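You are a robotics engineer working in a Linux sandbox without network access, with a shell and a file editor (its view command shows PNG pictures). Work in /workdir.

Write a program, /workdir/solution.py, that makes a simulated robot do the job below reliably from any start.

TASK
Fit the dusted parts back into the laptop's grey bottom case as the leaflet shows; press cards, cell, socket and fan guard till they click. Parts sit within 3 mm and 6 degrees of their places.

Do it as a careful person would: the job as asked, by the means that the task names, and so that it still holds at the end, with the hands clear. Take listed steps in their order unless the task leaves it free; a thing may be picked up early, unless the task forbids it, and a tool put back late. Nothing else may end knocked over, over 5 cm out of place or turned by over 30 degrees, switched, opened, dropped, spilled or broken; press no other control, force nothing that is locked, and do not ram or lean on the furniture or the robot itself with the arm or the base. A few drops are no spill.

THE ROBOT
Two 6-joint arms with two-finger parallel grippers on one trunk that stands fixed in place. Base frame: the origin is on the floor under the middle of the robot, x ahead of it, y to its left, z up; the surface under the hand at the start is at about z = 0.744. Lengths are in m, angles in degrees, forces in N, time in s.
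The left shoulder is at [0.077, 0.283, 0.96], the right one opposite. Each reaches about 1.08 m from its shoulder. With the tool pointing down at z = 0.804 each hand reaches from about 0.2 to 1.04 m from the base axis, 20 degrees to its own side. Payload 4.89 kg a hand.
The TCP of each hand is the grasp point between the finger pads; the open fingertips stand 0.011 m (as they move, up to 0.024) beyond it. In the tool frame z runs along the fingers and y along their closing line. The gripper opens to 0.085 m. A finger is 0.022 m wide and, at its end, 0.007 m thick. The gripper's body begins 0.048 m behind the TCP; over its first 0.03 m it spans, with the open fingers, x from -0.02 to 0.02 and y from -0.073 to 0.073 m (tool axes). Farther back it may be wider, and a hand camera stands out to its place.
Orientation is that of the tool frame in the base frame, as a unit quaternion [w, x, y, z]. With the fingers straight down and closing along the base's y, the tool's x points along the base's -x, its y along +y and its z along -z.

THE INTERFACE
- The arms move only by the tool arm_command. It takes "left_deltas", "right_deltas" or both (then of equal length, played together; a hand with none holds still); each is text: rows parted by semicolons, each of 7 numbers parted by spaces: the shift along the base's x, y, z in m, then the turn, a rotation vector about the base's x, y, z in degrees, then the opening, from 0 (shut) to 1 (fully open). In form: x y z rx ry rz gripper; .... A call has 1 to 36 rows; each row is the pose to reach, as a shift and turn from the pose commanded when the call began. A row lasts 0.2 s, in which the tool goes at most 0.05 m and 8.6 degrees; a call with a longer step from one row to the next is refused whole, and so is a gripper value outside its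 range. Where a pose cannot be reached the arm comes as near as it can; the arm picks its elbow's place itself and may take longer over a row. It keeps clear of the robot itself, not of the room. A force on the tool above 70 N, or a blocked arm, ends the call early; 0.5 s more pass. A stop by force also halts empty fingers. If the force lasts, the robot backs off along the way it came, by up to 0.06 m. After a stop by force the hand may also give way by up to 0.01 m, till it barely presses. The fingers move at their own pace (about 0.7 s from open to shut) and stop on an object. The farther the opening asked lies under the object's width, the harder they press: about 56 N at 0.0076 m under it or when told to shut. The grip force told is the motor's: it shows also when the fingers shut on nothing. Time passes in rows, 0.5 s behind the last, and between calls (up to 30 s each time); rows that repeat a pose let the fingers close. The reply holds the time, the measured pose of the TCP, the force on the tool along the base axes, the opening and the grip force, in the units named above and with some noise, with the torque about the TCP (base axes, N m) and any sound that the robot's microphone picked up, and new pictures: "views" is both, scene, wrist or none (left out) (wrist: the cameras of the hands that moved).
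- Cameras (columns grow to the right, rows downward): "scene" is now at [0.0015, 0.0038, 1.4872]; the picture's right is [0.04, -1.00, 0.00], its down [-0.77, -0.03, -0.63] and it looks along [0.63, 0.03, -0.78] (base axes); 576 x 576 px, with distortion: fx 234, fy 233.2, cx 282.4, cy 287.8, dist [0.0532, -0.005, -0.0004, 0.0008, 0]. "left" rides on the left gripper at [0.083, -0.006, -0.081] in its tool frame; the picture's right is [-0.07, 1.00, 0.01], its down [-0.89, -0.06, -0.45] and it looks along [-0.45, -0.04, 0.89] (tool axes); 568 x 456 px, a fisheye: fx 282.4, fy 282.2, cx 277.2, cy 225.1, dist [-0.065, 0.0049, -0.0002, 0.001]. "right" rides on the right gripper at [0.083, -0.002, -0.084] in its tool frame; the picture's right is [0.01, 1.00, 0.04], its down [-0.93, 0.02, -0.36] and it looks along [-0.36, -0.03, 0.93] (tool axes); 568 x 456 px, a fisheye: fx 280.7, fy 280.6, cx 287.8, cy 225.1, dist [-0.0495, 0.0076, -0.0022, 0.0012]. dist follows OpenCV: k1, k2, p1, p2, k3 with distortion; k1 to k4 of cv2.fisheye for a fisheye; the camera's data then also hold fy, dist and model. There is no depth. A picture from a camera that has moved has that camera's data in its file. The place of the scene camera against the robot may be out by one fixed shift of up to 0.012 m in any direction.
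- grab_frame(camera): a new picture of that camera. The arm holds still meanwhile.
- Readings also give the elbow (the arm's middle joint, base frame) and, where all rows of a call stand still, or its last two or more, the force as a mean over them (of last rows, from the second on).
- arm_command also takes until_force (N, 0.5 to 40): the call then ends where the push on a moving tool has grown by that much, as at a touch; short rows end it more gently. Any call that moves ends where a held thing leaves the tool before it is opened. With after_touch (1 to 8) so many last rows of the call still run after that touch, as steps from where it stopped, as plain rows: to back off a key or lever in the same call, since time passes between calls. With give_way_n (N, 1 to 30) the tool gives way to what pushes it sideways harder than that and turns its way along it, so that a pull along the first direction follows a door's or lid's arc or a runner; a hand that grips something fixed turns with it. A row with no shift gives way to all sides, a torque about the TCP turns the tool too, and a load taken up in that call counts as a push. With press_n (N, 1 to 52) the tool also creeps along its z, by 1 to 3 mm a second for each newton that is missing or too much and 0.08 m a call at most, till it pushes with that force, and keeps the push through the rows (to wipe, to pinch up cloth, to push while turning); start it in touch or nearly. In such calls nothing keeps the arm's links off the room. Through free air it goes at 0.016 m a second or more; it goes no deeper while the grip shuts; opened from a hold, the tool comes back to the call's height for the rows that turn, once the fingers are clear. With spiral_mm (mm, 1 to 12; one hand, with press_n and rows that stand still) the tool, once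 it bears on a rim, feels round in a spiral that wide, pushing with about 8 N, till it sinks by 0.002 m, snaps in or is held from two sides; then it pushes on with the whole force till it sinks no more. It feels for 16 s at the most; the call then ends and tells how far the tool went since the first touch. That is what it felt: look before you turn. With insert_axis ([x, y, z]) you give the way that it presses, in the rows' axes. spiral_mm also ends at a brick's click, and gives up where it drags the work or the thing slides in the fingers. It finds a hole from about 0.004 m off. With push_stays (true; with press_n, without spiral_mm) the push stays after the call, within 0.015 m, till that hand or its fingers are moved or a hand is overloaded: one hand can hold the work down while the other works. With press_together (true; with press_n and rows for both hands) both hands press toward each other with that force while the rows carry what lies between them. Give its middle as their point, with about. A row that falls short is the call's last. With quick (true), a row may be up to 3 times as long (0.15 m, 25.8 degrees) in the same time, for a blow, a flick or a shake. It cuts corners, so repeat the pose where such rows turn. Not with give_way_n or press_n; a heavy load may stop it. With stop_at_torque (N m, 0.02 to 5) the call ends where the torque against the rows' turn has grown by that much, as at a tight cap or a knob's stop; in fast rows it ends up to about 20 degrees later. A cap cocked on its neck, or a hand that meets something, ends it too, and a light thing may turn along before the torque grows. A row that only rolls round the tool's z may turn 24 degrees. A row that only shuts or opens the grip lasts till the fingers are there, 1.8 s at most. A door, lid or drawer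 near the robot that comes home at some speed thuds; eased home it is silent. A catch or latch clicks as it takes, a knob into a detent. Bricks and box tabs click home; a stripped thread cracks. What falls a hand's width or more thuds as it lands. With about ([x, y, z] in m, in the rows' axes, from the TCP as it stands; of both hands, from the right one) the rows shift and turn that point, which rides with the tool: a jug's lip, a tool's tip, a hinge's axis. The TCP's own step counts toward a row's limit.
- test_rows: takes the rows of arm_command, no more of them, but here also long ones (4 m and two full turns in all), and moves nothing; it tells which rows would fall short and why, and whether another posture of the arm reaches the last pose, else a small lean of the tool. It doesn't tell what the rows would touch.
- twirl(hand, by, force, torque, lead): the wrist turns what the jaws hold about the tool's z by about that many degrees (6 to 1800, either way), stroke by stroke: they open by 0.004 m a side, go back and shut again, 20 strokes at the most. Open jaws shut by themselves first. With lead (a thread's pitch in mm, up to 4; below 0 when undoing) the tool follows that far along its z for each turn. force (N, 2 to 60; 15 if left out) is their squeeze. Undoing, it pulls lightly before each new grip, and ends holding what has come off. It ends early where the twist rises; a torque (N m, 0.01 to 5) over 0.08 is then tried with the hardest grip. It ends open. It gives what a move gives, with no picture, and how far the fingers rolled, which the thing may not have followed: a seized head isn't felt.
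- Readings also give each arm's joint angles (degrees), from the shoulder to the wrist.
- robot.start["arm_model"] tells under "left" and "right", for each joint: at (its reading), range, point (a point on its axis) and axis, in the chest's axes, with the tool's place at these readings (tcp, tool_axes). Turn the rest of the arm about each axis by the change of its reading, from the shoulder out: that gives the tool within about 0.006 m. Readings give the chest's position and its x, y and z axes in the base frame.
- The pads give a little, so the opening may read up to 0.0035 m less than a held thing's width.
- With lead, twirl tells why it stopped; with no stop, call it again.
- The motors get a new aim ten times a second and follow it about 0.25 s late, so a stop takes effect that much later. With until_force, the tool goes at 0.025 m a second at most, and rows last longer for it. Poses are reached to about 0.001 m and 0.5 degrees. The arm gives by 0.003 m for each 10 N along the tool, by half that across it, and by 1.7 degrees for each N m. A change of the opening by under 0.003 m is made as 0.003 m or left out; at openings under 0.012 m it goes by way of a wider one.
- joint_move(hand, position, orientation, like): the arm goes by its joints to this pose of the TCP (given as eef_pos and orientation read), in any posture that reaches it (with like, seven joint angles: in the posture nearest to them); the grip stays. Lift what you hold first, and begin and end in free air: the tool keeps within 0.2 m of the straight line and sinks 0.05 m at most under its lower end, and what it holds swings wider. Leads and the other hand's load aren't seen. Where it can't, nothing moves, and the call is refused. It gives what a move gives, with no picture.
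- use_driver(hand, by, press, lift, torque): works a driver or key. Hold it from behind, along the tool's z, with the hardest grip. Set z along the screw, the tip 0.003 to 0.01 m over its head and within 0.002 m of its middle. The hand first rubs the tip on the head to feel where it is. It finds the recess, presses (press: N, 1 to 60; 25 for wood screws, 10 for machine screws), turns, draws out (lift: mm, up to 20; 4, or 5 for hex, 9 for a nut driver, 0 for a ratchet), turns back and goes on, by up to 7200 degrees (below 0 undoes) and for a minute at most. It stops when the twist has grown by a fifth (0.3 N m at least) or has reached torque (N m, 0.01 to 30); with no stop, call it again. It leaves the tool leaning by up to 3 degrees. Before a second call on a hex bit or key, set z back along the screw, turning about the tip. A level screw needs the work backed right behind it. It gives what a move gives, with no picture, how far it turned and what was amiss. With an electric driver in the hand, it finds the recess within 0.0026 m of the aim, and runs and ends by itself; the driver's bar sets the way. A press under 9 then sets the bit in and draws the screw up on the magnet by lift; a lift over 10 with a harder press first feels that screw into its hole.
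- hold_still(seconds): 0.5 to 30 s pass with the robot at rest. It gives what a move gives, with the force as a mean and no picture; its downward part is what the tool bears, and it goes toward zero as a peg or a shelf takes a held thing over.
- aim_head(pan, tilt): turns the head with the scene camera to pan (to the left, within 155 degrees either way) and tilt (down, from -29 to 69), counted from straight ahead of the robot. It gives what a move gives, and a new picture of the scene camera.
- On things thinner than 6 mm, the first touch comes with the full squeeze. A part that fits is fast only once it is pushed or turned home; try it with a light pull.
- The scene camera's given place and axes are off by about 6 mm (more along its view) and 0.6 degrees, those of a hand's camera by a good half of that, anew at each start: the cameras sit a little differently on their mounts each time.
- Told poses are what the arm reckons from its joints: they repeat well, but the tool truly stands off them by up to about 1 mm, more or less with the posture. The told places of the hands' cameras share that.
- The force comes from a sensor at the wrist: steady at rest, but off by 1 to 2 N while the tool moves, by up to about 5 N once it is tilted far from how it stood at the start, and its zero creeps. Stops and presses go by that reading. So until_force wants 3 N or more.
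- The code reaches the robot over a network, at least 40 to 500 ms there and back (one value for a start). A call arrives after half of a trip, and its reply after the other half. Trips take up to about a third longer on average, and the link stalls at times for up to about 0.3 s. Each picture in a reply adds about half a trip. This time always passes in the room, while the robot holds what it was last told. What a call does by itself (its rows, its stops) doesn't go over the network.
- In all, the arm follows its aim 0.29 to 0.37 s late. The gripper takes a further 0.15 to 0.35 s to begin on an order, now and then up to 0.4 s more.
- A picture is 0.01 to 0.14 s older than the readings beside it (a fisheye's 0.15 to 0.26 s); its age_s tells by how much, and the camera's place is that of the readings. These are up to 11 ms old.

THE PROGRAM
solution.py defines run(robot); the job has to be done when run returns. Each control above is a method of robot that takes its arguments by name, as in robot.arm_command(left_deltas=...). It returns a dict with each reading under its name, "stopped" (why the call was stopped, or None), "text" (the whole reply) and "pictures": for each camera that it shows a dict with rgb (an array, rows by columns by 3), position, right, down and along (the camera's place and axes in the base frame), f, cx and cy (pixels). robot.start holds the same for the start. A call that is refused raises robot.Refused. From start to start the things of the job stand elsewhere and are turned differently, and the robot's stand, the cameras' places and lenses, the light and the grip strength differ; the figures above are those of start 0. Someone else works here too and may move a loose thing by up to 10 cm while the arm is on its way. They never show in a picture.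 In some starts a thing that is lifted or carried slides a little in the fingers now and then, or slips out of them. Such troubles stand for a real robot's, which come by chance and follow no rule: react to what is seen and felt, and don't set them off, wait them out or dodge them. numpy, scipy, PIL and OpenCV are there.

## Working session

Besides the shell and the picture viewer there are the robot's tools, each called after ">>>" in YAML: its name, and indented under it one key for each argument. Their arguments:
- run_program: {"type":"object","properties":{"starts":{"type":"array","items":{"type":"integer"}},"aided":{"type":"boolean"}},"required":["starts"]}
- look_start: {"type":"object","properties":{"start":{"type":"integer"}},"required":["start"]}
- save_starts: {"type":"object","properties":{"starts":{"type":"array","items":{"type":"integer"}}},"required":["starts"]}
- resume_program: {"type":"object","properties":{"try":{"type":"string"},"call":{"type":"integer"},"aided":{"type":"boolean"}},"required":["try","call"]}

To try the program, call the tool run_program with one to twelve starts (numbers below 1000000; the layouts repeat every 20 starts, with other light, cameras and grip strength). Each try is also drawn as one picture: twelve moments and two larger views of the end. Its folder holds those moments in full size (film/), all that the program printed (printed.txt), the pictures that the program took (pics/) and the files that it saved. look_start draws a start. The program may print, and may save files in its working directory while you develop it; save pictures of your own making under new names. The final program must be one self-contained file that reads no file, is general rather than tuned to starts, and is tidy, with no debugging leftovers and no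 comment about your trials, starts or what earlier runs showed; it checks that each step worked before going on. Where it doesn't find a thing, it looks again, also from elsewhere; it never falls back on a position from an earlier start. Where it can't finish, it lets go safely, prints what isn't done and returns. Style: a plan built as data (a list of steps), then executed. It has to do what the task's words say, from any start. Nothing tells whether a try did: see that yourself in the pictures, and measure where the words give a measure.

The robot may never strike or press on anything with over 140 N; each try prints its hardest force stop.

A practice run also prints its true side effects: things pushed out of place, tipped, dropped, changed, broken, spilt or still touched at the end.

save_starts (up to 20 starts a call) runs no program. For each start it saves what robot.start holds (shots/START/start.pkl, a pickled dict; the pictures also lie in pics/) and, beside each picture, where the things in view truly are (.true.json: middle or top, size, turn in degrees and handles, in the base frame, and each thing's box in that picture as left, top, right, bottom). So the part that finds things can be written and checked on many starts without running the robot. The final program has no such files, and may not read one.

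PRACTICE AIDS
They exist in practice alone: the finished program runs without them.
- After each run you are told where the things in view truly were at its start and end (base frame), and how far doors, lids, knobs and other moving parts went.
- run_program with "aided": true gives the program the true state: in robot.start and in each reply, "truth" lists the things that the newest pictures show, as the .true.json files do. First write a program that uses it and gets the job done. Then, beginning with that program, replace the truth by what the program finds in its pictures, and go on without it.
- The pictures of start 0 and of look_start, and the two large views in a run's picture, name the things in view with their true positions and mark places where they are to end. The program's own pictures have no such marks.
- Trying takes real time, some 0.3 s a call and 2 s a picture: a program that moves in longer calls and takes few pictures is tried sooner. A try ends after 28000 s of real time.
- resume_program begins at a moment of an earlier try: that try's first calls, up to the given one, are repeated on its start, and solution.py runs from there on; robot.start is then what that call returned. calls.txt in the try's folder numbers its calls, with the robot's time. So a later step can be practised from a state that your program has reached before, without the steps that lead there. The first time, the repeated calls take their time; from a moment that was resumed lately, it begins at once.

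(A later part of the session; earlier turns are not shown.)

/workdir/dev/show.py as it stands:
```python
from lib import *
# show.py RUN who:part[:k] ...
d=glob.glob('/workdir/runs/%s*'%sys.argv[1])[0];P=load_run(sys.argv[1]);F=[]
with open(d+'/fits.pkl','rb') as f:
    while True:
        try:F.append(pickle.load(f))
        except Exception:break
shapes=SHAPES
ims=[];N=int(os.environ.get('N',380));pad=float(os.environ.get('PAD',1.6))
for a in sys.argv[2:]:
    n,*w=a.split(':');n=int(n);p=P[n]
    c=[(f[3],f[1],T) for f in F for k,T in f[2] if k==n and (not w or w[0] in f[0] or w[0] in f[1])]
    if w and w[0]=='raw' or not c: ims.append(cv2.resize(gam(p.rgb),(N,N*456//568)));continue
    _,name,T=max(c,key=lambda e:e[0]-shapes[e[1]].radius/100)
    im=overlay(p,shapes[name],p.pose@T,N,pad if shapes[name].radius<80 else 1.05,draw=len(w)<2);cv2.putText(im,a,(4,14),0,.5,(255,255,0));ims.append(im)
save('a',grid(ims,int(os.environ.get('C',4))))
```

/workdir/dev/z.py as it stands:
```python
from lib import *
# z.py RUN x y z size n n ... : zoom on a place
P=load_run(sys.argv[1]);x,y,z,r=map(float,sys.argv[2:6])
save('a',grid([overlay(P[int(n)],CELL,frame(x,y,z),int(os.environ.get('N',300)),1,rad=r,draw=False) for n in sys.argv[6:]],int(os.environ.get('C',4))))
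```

>>> run_program:
  starts: [140,141,142,143,144,145,146,147,148,149,150,151]

```text
start 140: the program ran to its end; ended at 1714 s after 964 calls; force stops 0; side effects: none; picture: runs/050_start140/film.png
truly, at the start (base frame, m): dusted mainboard middle [0.716, 0.294, 0.767], turned -172.0 degrees; laptop processor middle [0.631, 0.192, 0.76], turned 100.0 degrees; copper heat pipe middle [0.732, 0.393, 0.757], turned 87.0 degrees; laptop fan middle [0.648, 0.409, 0.755], turned 168.0 degrees; laptop battery middle [0.903, -0.225, 0.756], turned 92.0 degrees; laptop disk middle [0.818, -0.19, 0.763], turned 85.0 degrees; laptop speaker middle [0.724, -0.155, 0.755], turned -141.0 degrees; laptop speaker middle [0.663, -0.26, 0.755], turned -64.0 degrees; port board middle [0.815, -0.306, 0.762], turned -87.0 degrees; steel fan guard middle [0.644, 0.331, 0.759], turned 98.0 degrees; laptop memory card middle [0.641, 0.109, 0.759], turned 64.0 degrees; laptop memory card middle [0.645, 0.01, 0.759], turned 99.0 degrees; wireless card middle [0.644, -0.069, 0.759], turned 73.0 degrees; flash card middle [0.652, -0.127, 0.759], turned -93.0 degrees; charging socket middle [0.591, -0.009, 0.75], turned 18.0 degrees; blue work tray middle [0.771, 0.062, 0.753], turned -87.0 degrees
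truly, at the end (base frame, m): dusted mainboard middle [0.863, 0.055, 0.764], turned -87.0 degrees; copper heat pipe middle [0.881, 0.16, 0.763], turned -87.0 degrees; laptop fan middle [0.859, 0.191, 0.76], turned -87.0 degrees; laptop battery middle [0.762, 0.115, 0.761], turned -87.0 degrees; laptop disk middle [0.77, -0.043, 0.764], turned -87.0 degrees; laptop speaker middle [0.721, -0.053, 0.76], turned -86.0 degrees; laptop speaker middle [0.71, 0.171, 0.76], turned -86.0 degrees; port board middle [0.858, -0.069, 0.761], turned -86.0 degrees; steel fan guard middle [0.859, 0.191, 0.763], turned -177.0 degrees; laptop memory card middle [0.897, 0.035, 0.762], turned -87.0 degrees; laptop memory card middle [0.841, 0.032, 0.762], turned -87.0 degrees; wireless card middle [0.827, 0.125, 0.762], turned -87.0 degrees; flash card middle [0.844, -0.025, 0.762], turned -87.0 degrees; clock cell middle [0.688, 0.182, 0.759], turned 27.0 degrees; charging socket middle [0.914, -0.071, 0.761], turned -87.0 degrees; blue plug middle [0.637, -0.499, 0.748], turned -20.0 degrees
FAILED cell

start 141: the program ran to its end; ended at 2059 s after 1077 calls; force stops 0; side effects: none; picture: runs/050_start141/film.png
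truly, at the start (base frame, m): dusted mainboard middle [0.663, 0.25, 0.768], turned 126.0 degrees; laptop processor middle [0.582, 0.085, 0.757], turned -75.0 degrees; copper heat pipe middle [0.674, 0.262, 0.753], turned 90.0 degrees; laptop fan middle [0.602, 0.322, 0.752], turned -91.0 degrees; laptop battery middle [0.815, -0.349, 0.753], turned 85.0 degrees; laptop disk middle [0.731, -0.282, 0.761], turned -88.0 degrees; laptop speaker middle [0.596, -0.326, 0.753], turned -5.0 degrees; laptop speaker middle [0.57, -0.371, 0.753], turned -3.0 degrees; port board middle [0.717, -0.412, 0.76], turned -86.0 degrees; steel fan guard middle [0.598, 0.223, 0.757], turned -86.0 degrees; laptop memory card middle [0.583, 0.011, 0.757], turned 90.0 degrees; laptop memory card middle [0.574, -0.084, 0.757], turned 86.0 degrees; wireless card middle [0.576, -0.172, 0.757], turned -71.0 degrees; flash card middle [0.569, -0.231, 0.757], turned -88.0 degrees; clock cell middle [0.581, 0.152, 0.757], turned 90.0 degrees; charging socket middle [0.753, -0.489, 0.747], turned -2.0 degrees
truly, at the end (base frame, m): dusted mainboard middle [0.799, -0.067, 0.762], turned -91.0 degrees; laptop processor middle [0.822, -0.013, 0.76], turned -91.0 degrees; copper heat pipe middle [0.824, 0.034, 0.76], turned -91.0 degrees; laptop fan middle [0.803, 0.068, 0.757], turned -91.0 degrees; laptop battery middle [0.701, 0.001, 0.76], turned -91.0 degrees; laptop disk middle [0.697, -0.158, 0.762], turned -91.0 degrees; laptop speaker middle [0.648, -0.163, 0.758], turned -91.0 degrees; laptop speaker middle [0.655, 0.06, 0.758], turned 89.0 degrees; port board middle [0.783, -0.191, 0.759], turned -91.0 degrees; steel fan guard middle [0.803, 0.068, 0.761], turned -91.0 degrees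; laptop memory card middle [0.831, -0.09, 0.759], turned -91.0 degrees; laptop memory card middle [0.775, -0.089, 0.759], turned -91.0 degrees; wireless card middle [0.769, 0.005, 0.759], turned -92.0 degrees; flash card middle [0.774, -0.146, 0.759], turned -90.0 degrees; clock cell middle [0.731, -0.076, 0.754], turned 4.0 degrees; charging socket middle [0.839, -0.197, 0.758], turned -91.0 degrees
FAILED cell

start 142: the program ran to its end; ended at 1965 s after 1052 calls; force stops 0; side effects: none; picture: runs/050_start142/film.png
truly, at the start (base frame, m): dusted mainboard middle [0.777, 0.366, 0.76], turned -152.0 degrees; laptop processor middle [0.674, 0.169, 0.749], turned 109.0 degrees; copper heat pipe middle [0.77, 0.345, 0.746], turned -80.0 degrees; laptop fan middle [0.688, 0.41, 0.744], turned -140.0 degrees; laptop battery middle [0.935, -0.288, 0.745], turned 93.0 degrees; laptop disk middle [0.777, -0.211, 0.751], turned 112.0 degrees; laptop speaker middle [0.754, -0.354, 0.745], turned 126.0 degrees; laptop speaker middle [0.67, -0.26, 0.745], turned -35.0 degrees; port board middle [0.828, -0.349, 0.752], turned -8.0 degrees; steel fan guard middle [0.694, 0.308, 0.749], turned 82.0 degrees; laptop memory card middle [0.674, 0.096, 0.749], turned -75.0 degrees; laptop memory card middle [0.67, -0.007, 0.749], turned -125.0 degrees; wireless card middle [0.679, -0.088, 0.749], turned 78.0 degrees; flash card middle [0.674, -0.155, 0.749], turned -79.0 degrees; clock cell middle [0.673, 0.231, 0.749], turned 79.0 degrees; charging socket middle [0.701, -0.355, 0.745], turned -154.0 degrees
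truly, at the end (base frame, m): dusted mainboard middle [0.895, 0.021, 0.754], turned -90.0 degrees; copper heat pipe middle [0.919, 0.124, 0.752], turned -91.0 degrees; laptop fan middle [0.899, 0.157, 0.749], turned -90.0 degrees; laptop battery middle [0.798, 0.088, 0.75], turned -90.0 degrees; laptop disk middle [0.795, -0.072, 0.754], turned -91.0 degrees; laptop speaker middle [0.747, -0.078, 0.75], turned 90.0 degrees; laptop speaker middle [0.749, 0.146, 0.75], turned -91.0 degrees; port board middle [0.882, -0.104, 0.751], turned -91.0 degrees; steel fan guard middle [0.899, 0.157, 0.753], turned 90.0 degrees; laptop memory card middle [0.927, -0.001, 0.751], turned -91.0 degrees; laptop memory card middle [0.871, 0.0, 0.751], turned -90.0 degrees; wireless card middle [0.863, 0.094, 0.751], turned -90.0 degrees; flash card middle [0.871, -0.057, 0.751], turned -91.0 degrees; charging socket middle [0.938, -0.108, 0.75], turned -91.0 degrees; blue plug middle [0.652, -0.567, 0.738], turned 35.0 degrees; red plug middle [0.699, -0.518, 0.739], turned 0.0 degrees

start 143: the program ran to its end; ended at 1917 s after 993 calls; force stops 0; side effects: none; picture: runs/050_start143/film.png
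truly, at the start (base frame, m): dusted mainboard middle [0.764, 0.004, 0.767], turned 84.0 degrees; laptop processor middle [0.655, -0.051, 0.756], turned -105.0 degrees; copper heat pipe middle [0.773, 0.12, 0.753], turned -90.0 degrees; laptop fan middle [0.701, 0.191, 0.751], turned -85.0 degrees; laptop battery middle [0.875, -0.517, 0.752], turned 85.0 degrees; laptop disk middle [0.792, -0.472, 0.76], turned 89.0 degrees; laptop speaker middle [0.709, -0.419, 0.752], turned 127.0 degrees; laptop speaker middle [0.676, -0.563, 0.752], turned 3.0 degrees; port board middle [0.766, -0.592, 0.758], turned 25.0 degrees; steel fan guard middle [0.687, 0.077, 0.756], turned 79.0 degrees; laptop memory card middle [0.658, -0.137, 0.756], turned 119.0 degrees; laptop memory card middle [0.654, -0.236, 0.756], turned 78.0 degrees; wireless card middle [0.642, -0.311, 0.756], turned -85.0 degrees; flash card middle [0.639, -0.377, 0.756], turned -75.0 degrees; clock cell middle [0.664, 0.008, 0.756], turned 82.0 degrees; charging socket middle [0.648, -0.531, 0.752], turned 94.0 degrees
truly, at the end (base frame, m): dusted mainboard middle [0.872, -0.22, 0.761], turned -94.0 degrees; laptop processor middle [0.897, -0.166, 0.759], turned -93.0 degrees; copper heat pipe middle [0.902, -0.119, 0.759], turned -94.0 degrees; laptop fan middle [0.884, -0.085, 0.756], turned -94.0 degrees; laptop battery middle [0.778, -0.148, 0.757], turned -94.0 degrees; laptop disk middle [0.766, -0.307, 0.761], turned -94.0 degrees; laptop speaker middle [0.717, -0.31, 0.757], turned -94.0 degrees; laptop speaker middle [0.734, -0.087, 0.757], turned 86.0 degrees; port board middle [0.849, -0.345, 0.758], turned -94.0 degrees; steel fan guard middle [0.884, -0.085, 0.76], turned -4.0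 degrees; laptop memory card middle [0.903, -0.244, 0.758], turned -94.0 degrees; laptop memory card middle [0.847, -0.24, 0.758], turned -94.0 degrees; wireless card middle [0.845, -0.146, 0.758], turned -94.0 degrees; flash card middle [0.843, -0.297, 0.758], turned -94.0 degrees; clock cell middle [0.904, -0.302, 0.758], turned 88.0 degrees; charging socket middle [0.906, -0.352, 0.757], turned -95.0 degrees

start 144: the program ran to its end; ended at 1691 s after 978 calls; force stops 0; side effects: none; picture: runs/050_start144/film.png
truly, at the start (base frame, m): dusted mainboard middle [0.855, 0.288, 0.773], turned 135.0 degrees; laptop processor middle [0.607, 0.157, 0.764], turned 91.0 degrees; copper heat pipe middle [0.711, 0.331, 0.761], turned -88.0 degrees; laptop fan middle [0.622, 0.401, 0.759], turned -163.0 degrees; laptop battery middle [0.886, -0.295, 0.76], turned 88.0 degrees; laptop disk middle [0.773, -0.268, 0.767], turned 96.0 degrees; laptop speaker middle [0.668, -0.192, 0.759], turned 91.0 degrees; laptop speaker middle [0.63, -0.342, 0.759], turned -85.0 degrees; port board middle [0.781, -0.358, 0.767], turned 100.0 degrees; steel fan guard middle [0.625, 0.292, 0.763], turned -81.0 degrees; laptop memory card middle [0.611, 0.077, 0.763], turned 101.0 degrees; laptop memory card middle [0.621, -0.024, 0.763], turned 88.0 degrees; wireless card middle [0.62, -0.102, 0.763], turned -107.0 degrees; flash card middle [0.619, -0.165, 0.763], turned 90.0 degrees; clock cell middle [0.61, 0.215, 0.763], turned -108.0 degrees; charging socket middle [0.634, -0.248, 0.76], turned 134.0 degrees
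truly, at the end (base frame, m): dusted mainboard middle [0.839, 0.01, 0.768], turned -88.0 degrees; laptop processor middle [0.86, 0.066, 0.766], turned -88.0 degrees; copper heat pipe middle [0.858, 0.113, 0.767], turned -87.0 degrees; laptop fan middle [0.836, 0.147, 0.764], turned -88.0 degrees; laptop battery middle [0.738, 0.073, 0.765], turned -88.0 degrees; laptop disk middle [0.742, -0.086, 0.768], turned -88.0 degrees; laptop speaker middle [0.694, -0.094, 0.764], turned 92.0 degrees; laptop speaker middle [0.688, 0.129, 0.764], turned -88.0 degrees; port board middle [0.83, -0.115, 0.766], turned -88.0 degrees; steel fan guard middle [0.836, 0.147, 0.768], turned 2.0 degrees; laptop memory card middle [0.816, -0.013, 0.766], turned -89.0 degrees; laptop memory card middle [0.872, -0.011, 0.766], turned -88.0 degrees; wireless card middle [0.805, 0.081, 0.766], turned -89.0 degrees; flash card middle [0.818, -0.07, 0.766], turned -87.0 degrees; clock cell middle [0.879, -0.068, 0.766], turned -109.0 degrees; charging socket middle [0.887, -0.117, 0.765], turned -89.0 degrees

start 145: the program ran to its end; ended at 2048 s after 985 calls; force stops 0; side effects: none; picture: runs/050_start145/film.png
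truly, at the start (base frame, m): dusted mainboard middle [0.955, 0.2, 0.768], turned 136.0 degrees; laptop processor middle [0.699, 0.074, 0.759], turned 93.0 degrees; copper heat pipe middle [0.791, 0.23, 0.756], turned 77.0 degrees; laptop fan middle [0.696, 0.293, 0.754], turned 154.0 degrees; laptop battery middle [0.967, -0.342, 0.755], turned 110.0 degrees; laptop disk middle [0.851, -0.31, 0.762], turned 97.0 degrees; laptop speaker middle [0.731, -0.443, 0.754], turned 45.0 degrees; laptop speaker middle [0.8, -0.393, 0.754], turned 122.0 degrees; port board middle [0.883, -0.45, 0.76], turned 138.0 degrees; steel fan guard middle [0.702, 0.208, 0.758], turned 94.0 degrees; laptop memory card middle [0.701, -0.007, 0.758], turned 83.0 degrees; laptop memory card middle [0.707, -0.11, 0.758], turned 84.0 degrees; wireless card middle [0.718, -0.187, 0.758], turned 85.0 degrees; flash card middle [0.723, -0.247, 0.758], turned -57.0 degrees; clock cell middle [0.692, 0.131, 0.758], turned -99.0 degrees; charging socket middle [0.706, -0.346, 0.755], turned 167.0 degrees
truly, at the end (base frame, m): dusted mainboard middle [0.928, -0.064, 0.763], turned -86.0 degrees; laptop processor middle [0.946, -0.008, 0.761], turned -86.0 degrees; copper heat pipe middle [0.942, 0.04, 0.761], turned -86.0 degrees; laptop fan middle [0.919, 0.072, 0.759], turned -86.0 degrees; laptop battery middle [0.825, -0.005, 0.76], turned -86.0 degrees; laptop disk middle [0.835, -0.164, 0.763], turned -86.0 degrees; laptop speaker middle [0.772, 0.049, 0.759], turned 94.0 degrees; laptop speaker middle [0.786, -0.174, 0.759], turned 94.0 degrees; port board middle [0.922, -0.19, 0.76], turned -86.0 degrees; steel fan guard middle [0.919, 0.072, 0.762], turned 94.0 degrees; laptop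 memory card middle [0.961, -0.084, 0.761], turned -86.0 degrees; laptop memory card middle [0.905, -0.088, 0.761], turned -86.0 degrees; wireless card middle [0.89, 0.005, 0.761], turned -86.0 degrees; flash card middle [0.91, -0.145, 0.761], turned -86.0 degrees; clock cell middle [0.97, -0.14, 0.76], turned 85.0 degrees; blue plug middle [0.713, -0.557, 0.747], turned 4.0 degrees

start 146: the program ran to its end; ended at 1682 s after 950 calls; force stops 0; side effects: none; picture: runs/050_start146/film.png
truly, at the start (base frame, m): dusted mainboard middle [0.689, 0.214, 0.761], turned -83.0 degrees; laptop processor middle [0.671, 0.092, 0.751], turned 90.0 degrees; copper heat pipe middle [0.772, 0.215, 0.745], turned -85.0 degrees; laptop fan middle [0.771, 0.355, 0.746], turned -15.0 degrees; laptop battery middle [0.978, -0.301, 0.748], turned 92.0 degrees; laptop disk middle [0.872, -0.288, 0.755], turned -35.0 degrees; laptop speaker middle [0.764, -0.324, 0.747], turned -22.0 degrees; laptop speaker middle [0.794, -0.392, 0.747], turned -97.0 degrees; port board middle [0.868, -0.387, 0.754], turned 39.0 degrees; laptop memory card middle [0.684, 0.019, 0.751], turned 109.0 degrees; laptop memory card middle [0.689, -0.083, 0.751], turned -77.0 degrees; wireless card middle [0.705, -0.164, 0.751], turned -86.0 degrees; flash card middle [0.708, -0.219, 0.751], turned -86.0 degrees; charging socket middle [0.742, -0.359, 0.747], turned -97.0 degrees
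truly, at the end (base frame, m): dusted mainboard middle [0.911, -0.027, 0.756], turned -83.0 degrees; laptop processor middle [0.926, 0.03, 0.754], turned -82.0 degrees; copper heat pipe middle [0.921, 0.077, 0.754], turned -83.0 degrees; laptop fan middle [0.895, 0.108, 0.751], turned -83.0 degrees; laptop battery middle [0.804, 0.026, 0.753], turned -83.0 degrees; laptop disk middle [0.823, -0.132, 0.756], turned -83.0 degrees; laptop speaker middle [0.749, 0.078, 0.752], turned -83.0 degrees; laptop speaker middle [0.775, -0.145, 0.752], turned -83.0 degrees; port board middle [0.912, -0.153, 0.753], turned -83.0 degrees; steel fan guard middle [0.895, 0.108, 0.755], turned -173.0 degrees; laptop memory card middle [0.945, -0.045, 0.754], turned -83.0 degrees; laptop memory card middle [0.889, -0.051, 0.754], turned -84.0 degrees; wireless card middle [0.87, 0.041, 0.754], turned -83.0 degrees; flash card middle [0.896, -0.108, 0.754], turned -83.0 degrees; clock cell middle [0.957, -0.101, 0.753], turned -172.0 degrees; blue plug middle [0.724, -0.566, 0.74], turned 22.0 degrees

start 147: the program ran to its end; ended at 1494 s after 878 calls; force stops 0; side effects: none; picture: runs/050_start147/film.png
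truly, at the start (base frame, m): dusted mainboard middle [0.82, 0.325, 0.775], turned 98.0 degrees; laptop processor middle [0.682, 0.122, 0.764], turned 76.0 degrees; laptop fan middle [0.695, 0.327, 0.759], turned -102.0 degrees; laptop battery middle [0.926, -0.313, 0.76], turned -84.0 degrees; laptop disk middle [0.811, -0.319, 0.768], turned -176.0 degrees; laptop speaker middle [0.715, -0.403, 0.76], turned -47.0 degrees; laptop speaker middle [0.677, -0.282, 0.76], turned 13.0 degrees; port board middle [0.805, -0.397, 0.767], turned 74.0 degrees; steel fan guard middle [0.699, 0.25, 0.764], turned -94.0 degrees; laptop memory card middle [0.676, 0.033, 0.764], turned 88.0 degrees; laptop memory card middle [0.68, -0.06, 0.764], turned -87.0 degrees; wireless card middle [0.67, -0.139, 0.764], turned -99.0 degrees; flash card middle [0.672, -0.209, 0.764], turned -67.0 degrees; clock cell middle [0.678, 0.178, 0.764], turned -79.0 degrees; charging socket middle [0.65, -0.365, 0.76], turned 130.0 degrees; blue plug middle [0.66, -0.521, 0.753], turned -38.0 degrees
truly, at the end (base frame, m): dusted mainboard middle [0.899, -0.039, 0.769], turned -91.0 degrees; copper heat pipe middle [0.925, 0.063, 0.767], turned -91.0 degrees; laptop fan middle [0.903, 0.096, 0.764], turned -92.0 degrees; laptop battery middle [0.801, 0.029, 0.765], turned -91.0 degrees; laptop disk middle [0.797, -0.13, 0.769], turned -91.0 degrees; laptop speaker middle [0.754, 0.088, 0.765], turned 89.0 degrees; laptop speaker middle [0.748, -0.137, 0.765], turned 89.0 degrees; port board middle [0.883, -0.164, 0.766], turned -91.0 degrees; steel fan guard middle [0.903, 0.096, 0.768], turned -92.0 degrees; laptop memory card middle [0.93, -0.062, 0.767], turned -92.0 degrees; laptop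 memory card middle [0.874, -0.061, 0.767], turned -91.0 degrees; wireless card middle [0.868, 0.033, 0.767], turned -90.0 degrees; flash card middle [0.873, -0.118, 0.767], turned -91.0 degrees; clock cell middle [0.934, -0.119, 0.766], turned -67.0 degrees; charging socket middle [0.939, -0.169, 0.765], turned -91.0 degrees; blue plug middle [0.66, -0.521, 0.753], turned -38.0 degrees

start 148: the program ran to its end; ended at 1909 s after 1024 calls; force stops 0; side effects: none; picture: runs/050_start148/film.png
truly, at the start (base frame, m): dusted mainboard middle [0.793, 0.16, 0.758], turned -14.0 degrees; laptop processor middle [0.627, 0.051, 0.748], turned 70.0 degrees; copper heat pipe middle [0.751, 0.215, 0.744], turned 85.0 degrees; laptop fan middle [0.68, 0.268, 0.743], turned -111.0 degrees; laptop battery middle [0.841, -0.391, 0.744], turned 84.0 degrees; laptop disk middle [0.73, -0.336, 0.751], turned -48.0 degrees; laptop speaker middle [0.627, -0.404, 0.743], turned 164.0 degrees; laptop speaker middle [0.594, -0.452, 0.743], turned 12.0 degrees; port board middle [0.722, -0.462, 0.75], turned 115.0 degrees; steel fan guard middle [0.66, 0.182, 0.747], turned 82.0 degrees; laptop memory card middle [0.622, -0.023, 0.747], turned -109.0 degrees; laptop memory card middle [0.611, -0.124, 0.747], turned 87.0 degrees; wireless card middle [0.607, -0.21, 0.747], turned -87.0 degrees; flash card middle [0.605, -0.271, 0.747], turned -84.0 degrees; clock cell middle [0.635, 0.111, 0.747], turned 79.0 degrees; charging socket middle [0.559, -0.144, 0.738], turned 90.0 degrees
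truly, at the end (base frame, m): dusted mainboard middle [0.837, -0.12, 0.752], turned -95.0 degrees; laptop processor middle [0.864, -0.067, 0.75], turned -96.0 degrees; copper heat pipe middle [0.869, -0.02, 0.75], turned -95.0 degrees; laptop fan middle [0.851, 0.016, 0.748], turned -95.0 degrees; laptop battery middle [0.744, -0.044, 0.749], turned -95.0 degrees; laptop disk middle [0.729, -0.202, 0.752], turned -96.0 degrees; laptop speaker middle [0.68, -0.204, 0.748], turned 84.0 degrees; laptop speaker middle [0.702, 0.018, 0.748], turned 85.0 degrees; port board middle [0.812, -0.242, 0.749], turned -95.0 degrees; steel fan guard middle [0.851, 0.016, 0.751], turned 85.0 degrees; laptop memory card middle [0.867, -0.145, 0.75], turned -95.0 degrees; laptop memory card middle [0.812, -0.139, 0.75], turned -95.0 degrees; wireless card middle [0.812, -0.045, 0.75], turned -96.0 degrees; flash card middle [0.806, -0.196, 0.75], turned -95.0 degrees; clock cell middle [0.867, -0.202, 0.749], turned 56.0 degrees; charging socket middle [0.651, -0.163, 0.744], turned 46.0 degrees
FAILED socket

start 149: the program ran to its end; ended at 2382 s after 1182 calls; force stops 1, the hardest at 70 N; side effects: none; picture: runs/050_start149/film.png
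truly, at the start (base frame, m): dusted mainboard middle [0.868, 0.349, 0.765], turned -76.0 degrees; laptop processor middle [0.598, 0.178, 0.758], turned -112.0 degrees; copper heat pipe middle [0.698, 0.348, 0.754], turned -89.0 degrees; laptop fan middle [0.615, 0.418, 0.753], turned 120.0 degrees; laptop battery middle [0.856, -0.28, 0.754], turned 89.0 degrees; laptop disk middle [0.757, -0.204, 0.761], turned -179.0 degrees; laptop speaker middle [0.607, -0.258, 0.753], turned 106.0 degrees; laptop speaker middle [0.681, -0.334, 0.753], turned 119.0 degrees; port board middle [0.753, -0.333, 0.76], turned -89.0 degrees; steel fan guard middle [0.612, 0.308, 0.757], turned -97.0 degrees; laptop memory card middle [0.599, 0.091, 0.757], turned -95.0 degrees; laptop memory card middle [0.597, -0.002, 0.757], turned 74.0 degrees; wireless card middle [0.601, -0.083, 0.757], turned 65.0 degrees; flash card middle [0.606, -0.148, 0.757], turned -112.0 degrees; clock cell middle [0.594, 0.232, 0.757], turned -69.0 degrees; charging socket middle [0.638, -0.32, 0.754], turned 99.0 degrees
truly, at the end (base frame, m): dusted mainboard middle [0.82, 0.025, 0.762], turned -89.0 degrees; laptop processor middle [0.842, 0.08, 0.76], turned -89.0 degrees; copper heat pipe middle [0.843, 0.033, 0.764], turned 92.0 degrees; laptop fan middle [0.82, 0.162, 0.758], turned -89.0 degrees; laptop battery middle [0.72, 0.091, 0.759], turned -89.0 degrees; laptop disk middle [0.721, -0.069, 0.762], turned -89.0 degrees; laptop speaker middle [0.671, 0.148, 0.758], turned -89.0 degrees; laptop speaker middle [0.672, -0.076, 0.758], turned -89.0 degrees; port board middle [0.8, -0.057, 0.767], turned -88.0 degrees; steel fan guard middle [0.82, 0.162, 0.761], turned -89.0 degrees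; laptop memory card middle [0.852, 0.004, 0.76], turned -89.0 degrees; laptop memory card middle [0.797, 0.003, 0.76], turned -88.0 degrees; wireless card middle [0.787, 0.097, 0.76], turned -88.0 degrees; clock cell middle [0.858, -0.053, 0.759], turned -84.0 degrees; charging socket middle [0.864, -0.103, 0.759], turned -89.0 degrees; blue plug middle [0.576, -0.541, 0.746], turned -48.0 degrees
FAILED port board

start 150: the program ran to its end; ended at 2155 s after 1083 calls; force stops 0; side effects: none; picture: runs/050_start150/film.png
truly, at the start (base frame, m): dusted mainboard middle [0.775, 0.26, 0.762], turned -145.0 degrees; laptop processor middle [0.61, 0.052, 0.751], turned -109.0 degrees; copper heat pipe middle [0.71, 0.232, 0.748], turned -97.0 degrees; laptop fan middle [0.622, 0.286, 0.746], turned -20.0 degrees; laptop battery middle [0.871, -0.36, 0.747], turned 93.0 degrees; laptop disk middle [0.752, -0.34, 0.754], turned 66.0 degrees; laptop speaker middle [0.671, -0.311, 0.746], turned -70.0 degrees; laptop speaker middle [0.634, -0.458, 0.746], turned -44.0 degrees; port board middle [0.774, -0.439, 0.754], turned -107.0 degrees; steel fan guard middle [0.622, 0.195, 0.75], turned -89.0 degrees; laptop memory card middle [0.611, -0.021, 0.75], turned 86.0 degrees; laptop memory card middle [0.613, -0.124, 0.75], turned -86.0 degrees; wireless card middle [0.613, -0.205, 0.75], turned -84.0 degrees; flash card middle [0.619, -0.26, 0.75], turned 93.0 degrees; clock cell middle [0.608, 0.119, 0.75], turned -63.0 degrees; charging socket middle [0.62, -0.371, 0.747], turned -173.0 degrees
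truly, at the end (base frame, m): dusted mainboard middle [0.833, -0.09, 0.755], turned -89.0 degrees; laptop processor middle [0.639, 0.039, 0.743], turned -106.0 degrees; copper heat pipe middle [0.854, 0.013, 0.754], turned -88.0 degrees; laptop fan middle [0.833, 0.046, 0.751], turned -89.0 degrees; laptop battery middle [0.734, -0.026, 0.752], turned -89.0 degrees; laptop disk middle [0.736, -0.185, 0.755], turned -89.0 degrees; laptop speaker middle [0.685, 0.032, 0.751], turned 91.0 degrees; laptop speaker middle [0.686, -0.193, 0.751], turned -89.0 degrees; port board middle [0.822, -0.216, 0.753], turned -89.0 degrees; steel fan guard middle [0.833, 0.046, 0.755], turned -179.0 degrees; laptop memory card middle [0.81, -0.113, 0.753], turned -89.0 degrees; laptop memory card middle [0.866, -0.112, 0.753], turned -89.0 degrees; wireless card middle [0.8, -0.019, 0.753], turned -89.0 degrees; flash card middle [0.811, -0.17, 0.753], turned -89.0 degrees; clock cell middle [0.872, -0.169, 0.753], turned -9.0 degrees; charging socket middle [0.879, -0.218, 0.752], turned -88.0 degrees
FAILED processor

start 151: the program ran to its end; ended at 1472 s after 897 calls; force stops 0; side effects: none; picture: runs/050_start151/film.png
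truly, at the start (base frame, m): dusted mainboard middle [0.698, 0.265, 0.775], turned 143.0 degrees; laptop processor middle [0.519, 0.071, 0.764], turned -99.0 degrees; copper heat pipe middle [0.618, 0.243, 0.761], turned -88.0 degrees; laptop fan middle [0.505, 0.301, 0.759], turned -175.0 degrees; laptop battery middle [0.781, -0.375, 0.76], turned 96.0 degrees; laptop disk middle [0.682, -0.311, 0.768], turned 111.0 degrees; laptop speaker middle [0.533, -0.403, 0.76], turned -46.0 degrees; laptop speaker middle [0.599, -0.283, 0.76], turned 100.0 degrees; port board middle [0.688, -0.438, 0.767], turned -88.0 degrees; steel fan guard middle [0.531, 0.203, 0.764], turned -89.0 degrees; laptop memory card middle [0.52, -0.017, 0.764], turned -95.0 degrees; laptop memory card middle [0.522, -0.108, 0.764], turned 80.0 degrees; wireless card middle [0.529, -0.189, 0.764], turned 62.0 degrees; flash card middle [0.534, -0.25, 0.764], turned -82.0 degrees; clock cell middle [0.516, 0.128, 0.764], turned -104.0 degrees; charging socket middle [0.597, -0.356, 0.76], turned -134.0 degrees
truly, at the end (base frame, m): dusted mainboard middle [0.746, -0.078, 0.769], turned -88.0 degrees; laptop processor middle [0.766, -0.023, 0.767], turned -88.0 degrees; copper heat pipe middle [0.766, 0.025, 0.767], turned -88.0 degrees; laptop fan middle [0.743, 0.059, 0.764], turned -88.0 degrees; laptop battery middle [0.645, -0.015, 0.765], turned -88.0 degrees; laptop disk middle [0.65, -0.174, 0.769], turned -88.0 degrees; laptop speaker middle [0.595, 0.041, 0.765], turned -88.0 degrees; laptop speaker middle [0.601, -0.183, 0.765], turned 92.0 degrees; port board middle [0.737, -0.203, 0.766], turned -88.0 degrees; steel fan guard middle [0.743, 0.059, 0.768], turned -88.0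 degrees; laptop memory card middle [0.779, -0.099, 0.766], turned -88.0 degrees; laptop memory card middle [0.723, -0.101, 0.766], turned -88.0 degrees; wireless card middle [0.712, -0.007, 0.766], turned -88.0 degrees; flash card middle [0.725, -0.158, 0.766], turned -88.0 degrees; clock cell middle [0.786, -0.156, 0.766], turned -109.0 degrees; blue plug middle [0.514, -0.663, 0.753], turned 2.0 degrees
```

```bash
cd /workdir/dev; python lg.py 050_start140 cell | cut -c1-1700; python lg.py 050_start141 cell | cut -c1-1700; python lg.py 050_start148 socket | cut -c1-1700; python lg.py 050_start149 heat port | cut -c1-2200; python lg.py 050_start150 proc | cut -c1-1700
```

```text
== 050_start140 15 fitted 1705 s
cell : see#146 81/32 @[-201 -169 3] tilt 3 l w20 lean -16 stand3.2 **DROPPED** see#150 68/66 ..2 more.. see#157 45/34 @[-124 -115 3] tilt 54 l w20 lean -12 SHORT6.9 stand3.9 camlow b6.2 **the fingers missed it** see#161 51/50 ..15 more.. see#210 33/33 t=1123 FAILED
== 050_start141 15 fitted 2051 s
cell : see#146 91/42 @[-203 -173 3] l w20 lean -16 stand3.2 pick#148(0.1 0.0 1.3) **DROPPED** see#150 54/52 @cell, upside down at [ 27 -15 4] tilt 5 l w20 lean 4 stand2.7 RELAY **the fingers missed it** see#154 56/51 @cell, upside down at [ 29 -16 -2] tilt 16 l w20 lean 16 SHORT7.2 stand3.1 RELAY pick#156(0.5 -1.1 -0.1)s38 **it has been moved** see#158 62/58 @cell, upside down at [ 28 -15 1] tilt 4 l w20 lean 20 stand3.1 RELAY pick#160(-0.5 0.1 1.3)s49 **it didn't come up** see#162 53/52 @cell, upside down at [ 24 -13 4] tilt 4 b6.4 DRAW_CLEAR True see#164 50/50 @cell, upside down at [ 23 -19 -1] tilt 6 l w20 lean 24 stand3.1 RELAY pick#166(0.2 -0.7 -0.1)s33 **it has been moved** see#168 47/45 @cell, upside down at [ 23 -20 -2] l w20 SHORT8.0 stand1.9 RELAY pick#170(-0.1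 -0.5 1.1)s50 b6.0 **the fingers missed it** see#172 48/48 @cell, upside down at [ 23 -19 -2] tilt 25 r w20 SHORT9.8 stand1.9 RELAY pick#174(1.2 -0.2 -0.8)s39 **it has been moved** see#176 53/51 @cell, upside down at [ 23 -17 -2] r w20 SHORT7.9 stand1.9 RELAY pick#178(0.2 -1.4 0.7) b6.4 **the fingers missed it** see#180 53/51 @cell, upside down at [ 24 -18 -1] l w20 lean 32 stand3.1 RELAY pick#182(-0.9 0.1 -0.1)s31 **it has been moved** t=1198 FAILED
== 050_start148 15 fitted 1900 s
socket : see#219 72/28 @[ 63 -225 -11] r w18 slide -4 **DROPPED** see#223 74/55 @[ 73 -132 -5] b8.6 DRAW_CLEAR True see#225 75/54 @[ 73 -132 -5] b8.0 DRAW_CLEAR True see#227 82/82 @[ 73 -132 -5] b8.5 DRAW_CLEAR True see#229 83/83 @[ 73 -132 -5] b7.9 DRAW_CLEAR True see#231 84/61 @[ 73 -132 -4] b7.4 DRAW_CLEAR True see#233 83/82 @[ 73 -132 -5] b8.1 DRAW_CLEAR True see#235 83/83 @[ 73 -132 -4] b7.8 DRAW_CLEAR True see#237 83/83 @[ 73 -132 -5] b7.9 DRAW_CLEAR True see#239 82/57 @[ 73 -132 -5] b8.2 DRAW_CLEAR True t=1559 FAILED
== 050_start149 15 fitted 2372 s
heat pi : see#85 68/38 @[-312 -68 -5] l w14 stand0.7 **DROPPED** see#89 41/40 ..6 more.. see#112 49/49 @[51 68 2] tilt 13 r w62 lean -16 slide 2 [5  55] [56 56] in_h#117(-0.3 0.3 1.7 r-1,2,-0)s49 v1.3 chec#119(1.2 0.1 -3.1 r1,-5,-0)s48 see#119 42 t=695
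port bo : see#235 72/22 @[370 -20 3] r w36 **DROPPED** see#239 31/28 ..15 more.. see#288 28/27 t=1839 FAILED
== 050_start150 15 fitted 2146 s
process : see#50 63/40 @[-135 -170 3] r w35 lean -24 **DROPPED** see#54 66/43 @[-120 -142 -5] b8.7 DRAW_CLEAR True see#56 63/40 @[-120 -142 -4] b8.8 DRAW_CLEAR True see#58 62/38 @[-120 -142 -5] b9.2 DRAW_CLEAR True see#60 62/39 @[-120 -142 -5] b8.7 DRAW_CLEAR True see#62 62/39 @[-120 -142 -5] b8.8 DRAW_CLEAR True see#64 63/40 @[-120 -142 -5] b9.2 DRAW_CLEAR True see#66 62/39 @[-120 -142 -5] b8.8 DRAW_CLEAR True see#68 61/38 @[-120 -141 -4] b8.3 DRAW_CLEAR True see#70 62/38 @[-120 -142 -5] b8.7 DRAW_CLEAR True t=448 FAILED
```

```bash
cd /workdir/dev; N=470 C=4 python show.py 050_start149 89:raw 112:raw 116:raw 118:raw 120:raw 126:raw 239:raw 240:raw
```

```text
(no output)
```

View /workdir/v/a.png

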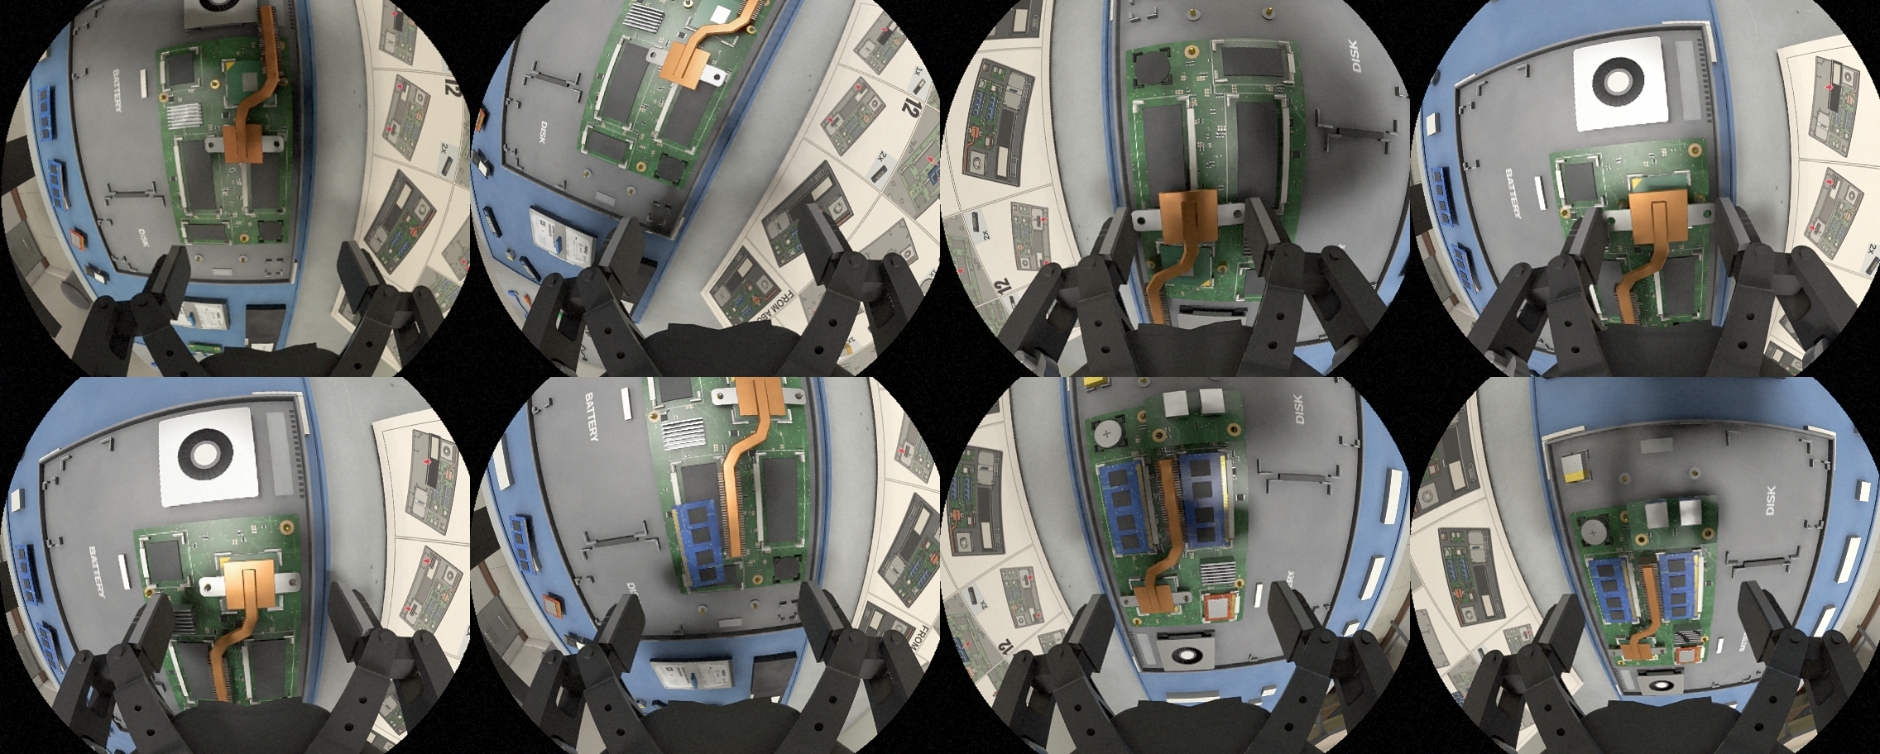

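```bash
cd /workdir/dev; N=230 C=8 PAD=2.2 python show.py 050_start141 150 151 152 153 154 155 156 157 164 165 166 167 180 181 182 183; cp ../v/a.png ../v/b.png; N=230 C=8 python z.py 050_start140 690 184 760 30 150 151 157 158 159 160 161 162; python -c "
import cv2,numpy as np
cv2.imwrite('/workdir/v/a.png',np.vstack([cv2.imread('/workdir/v/b.png'),cv2.imread('/workdir/v/a.png')]))"
```

```text
(no output)
```

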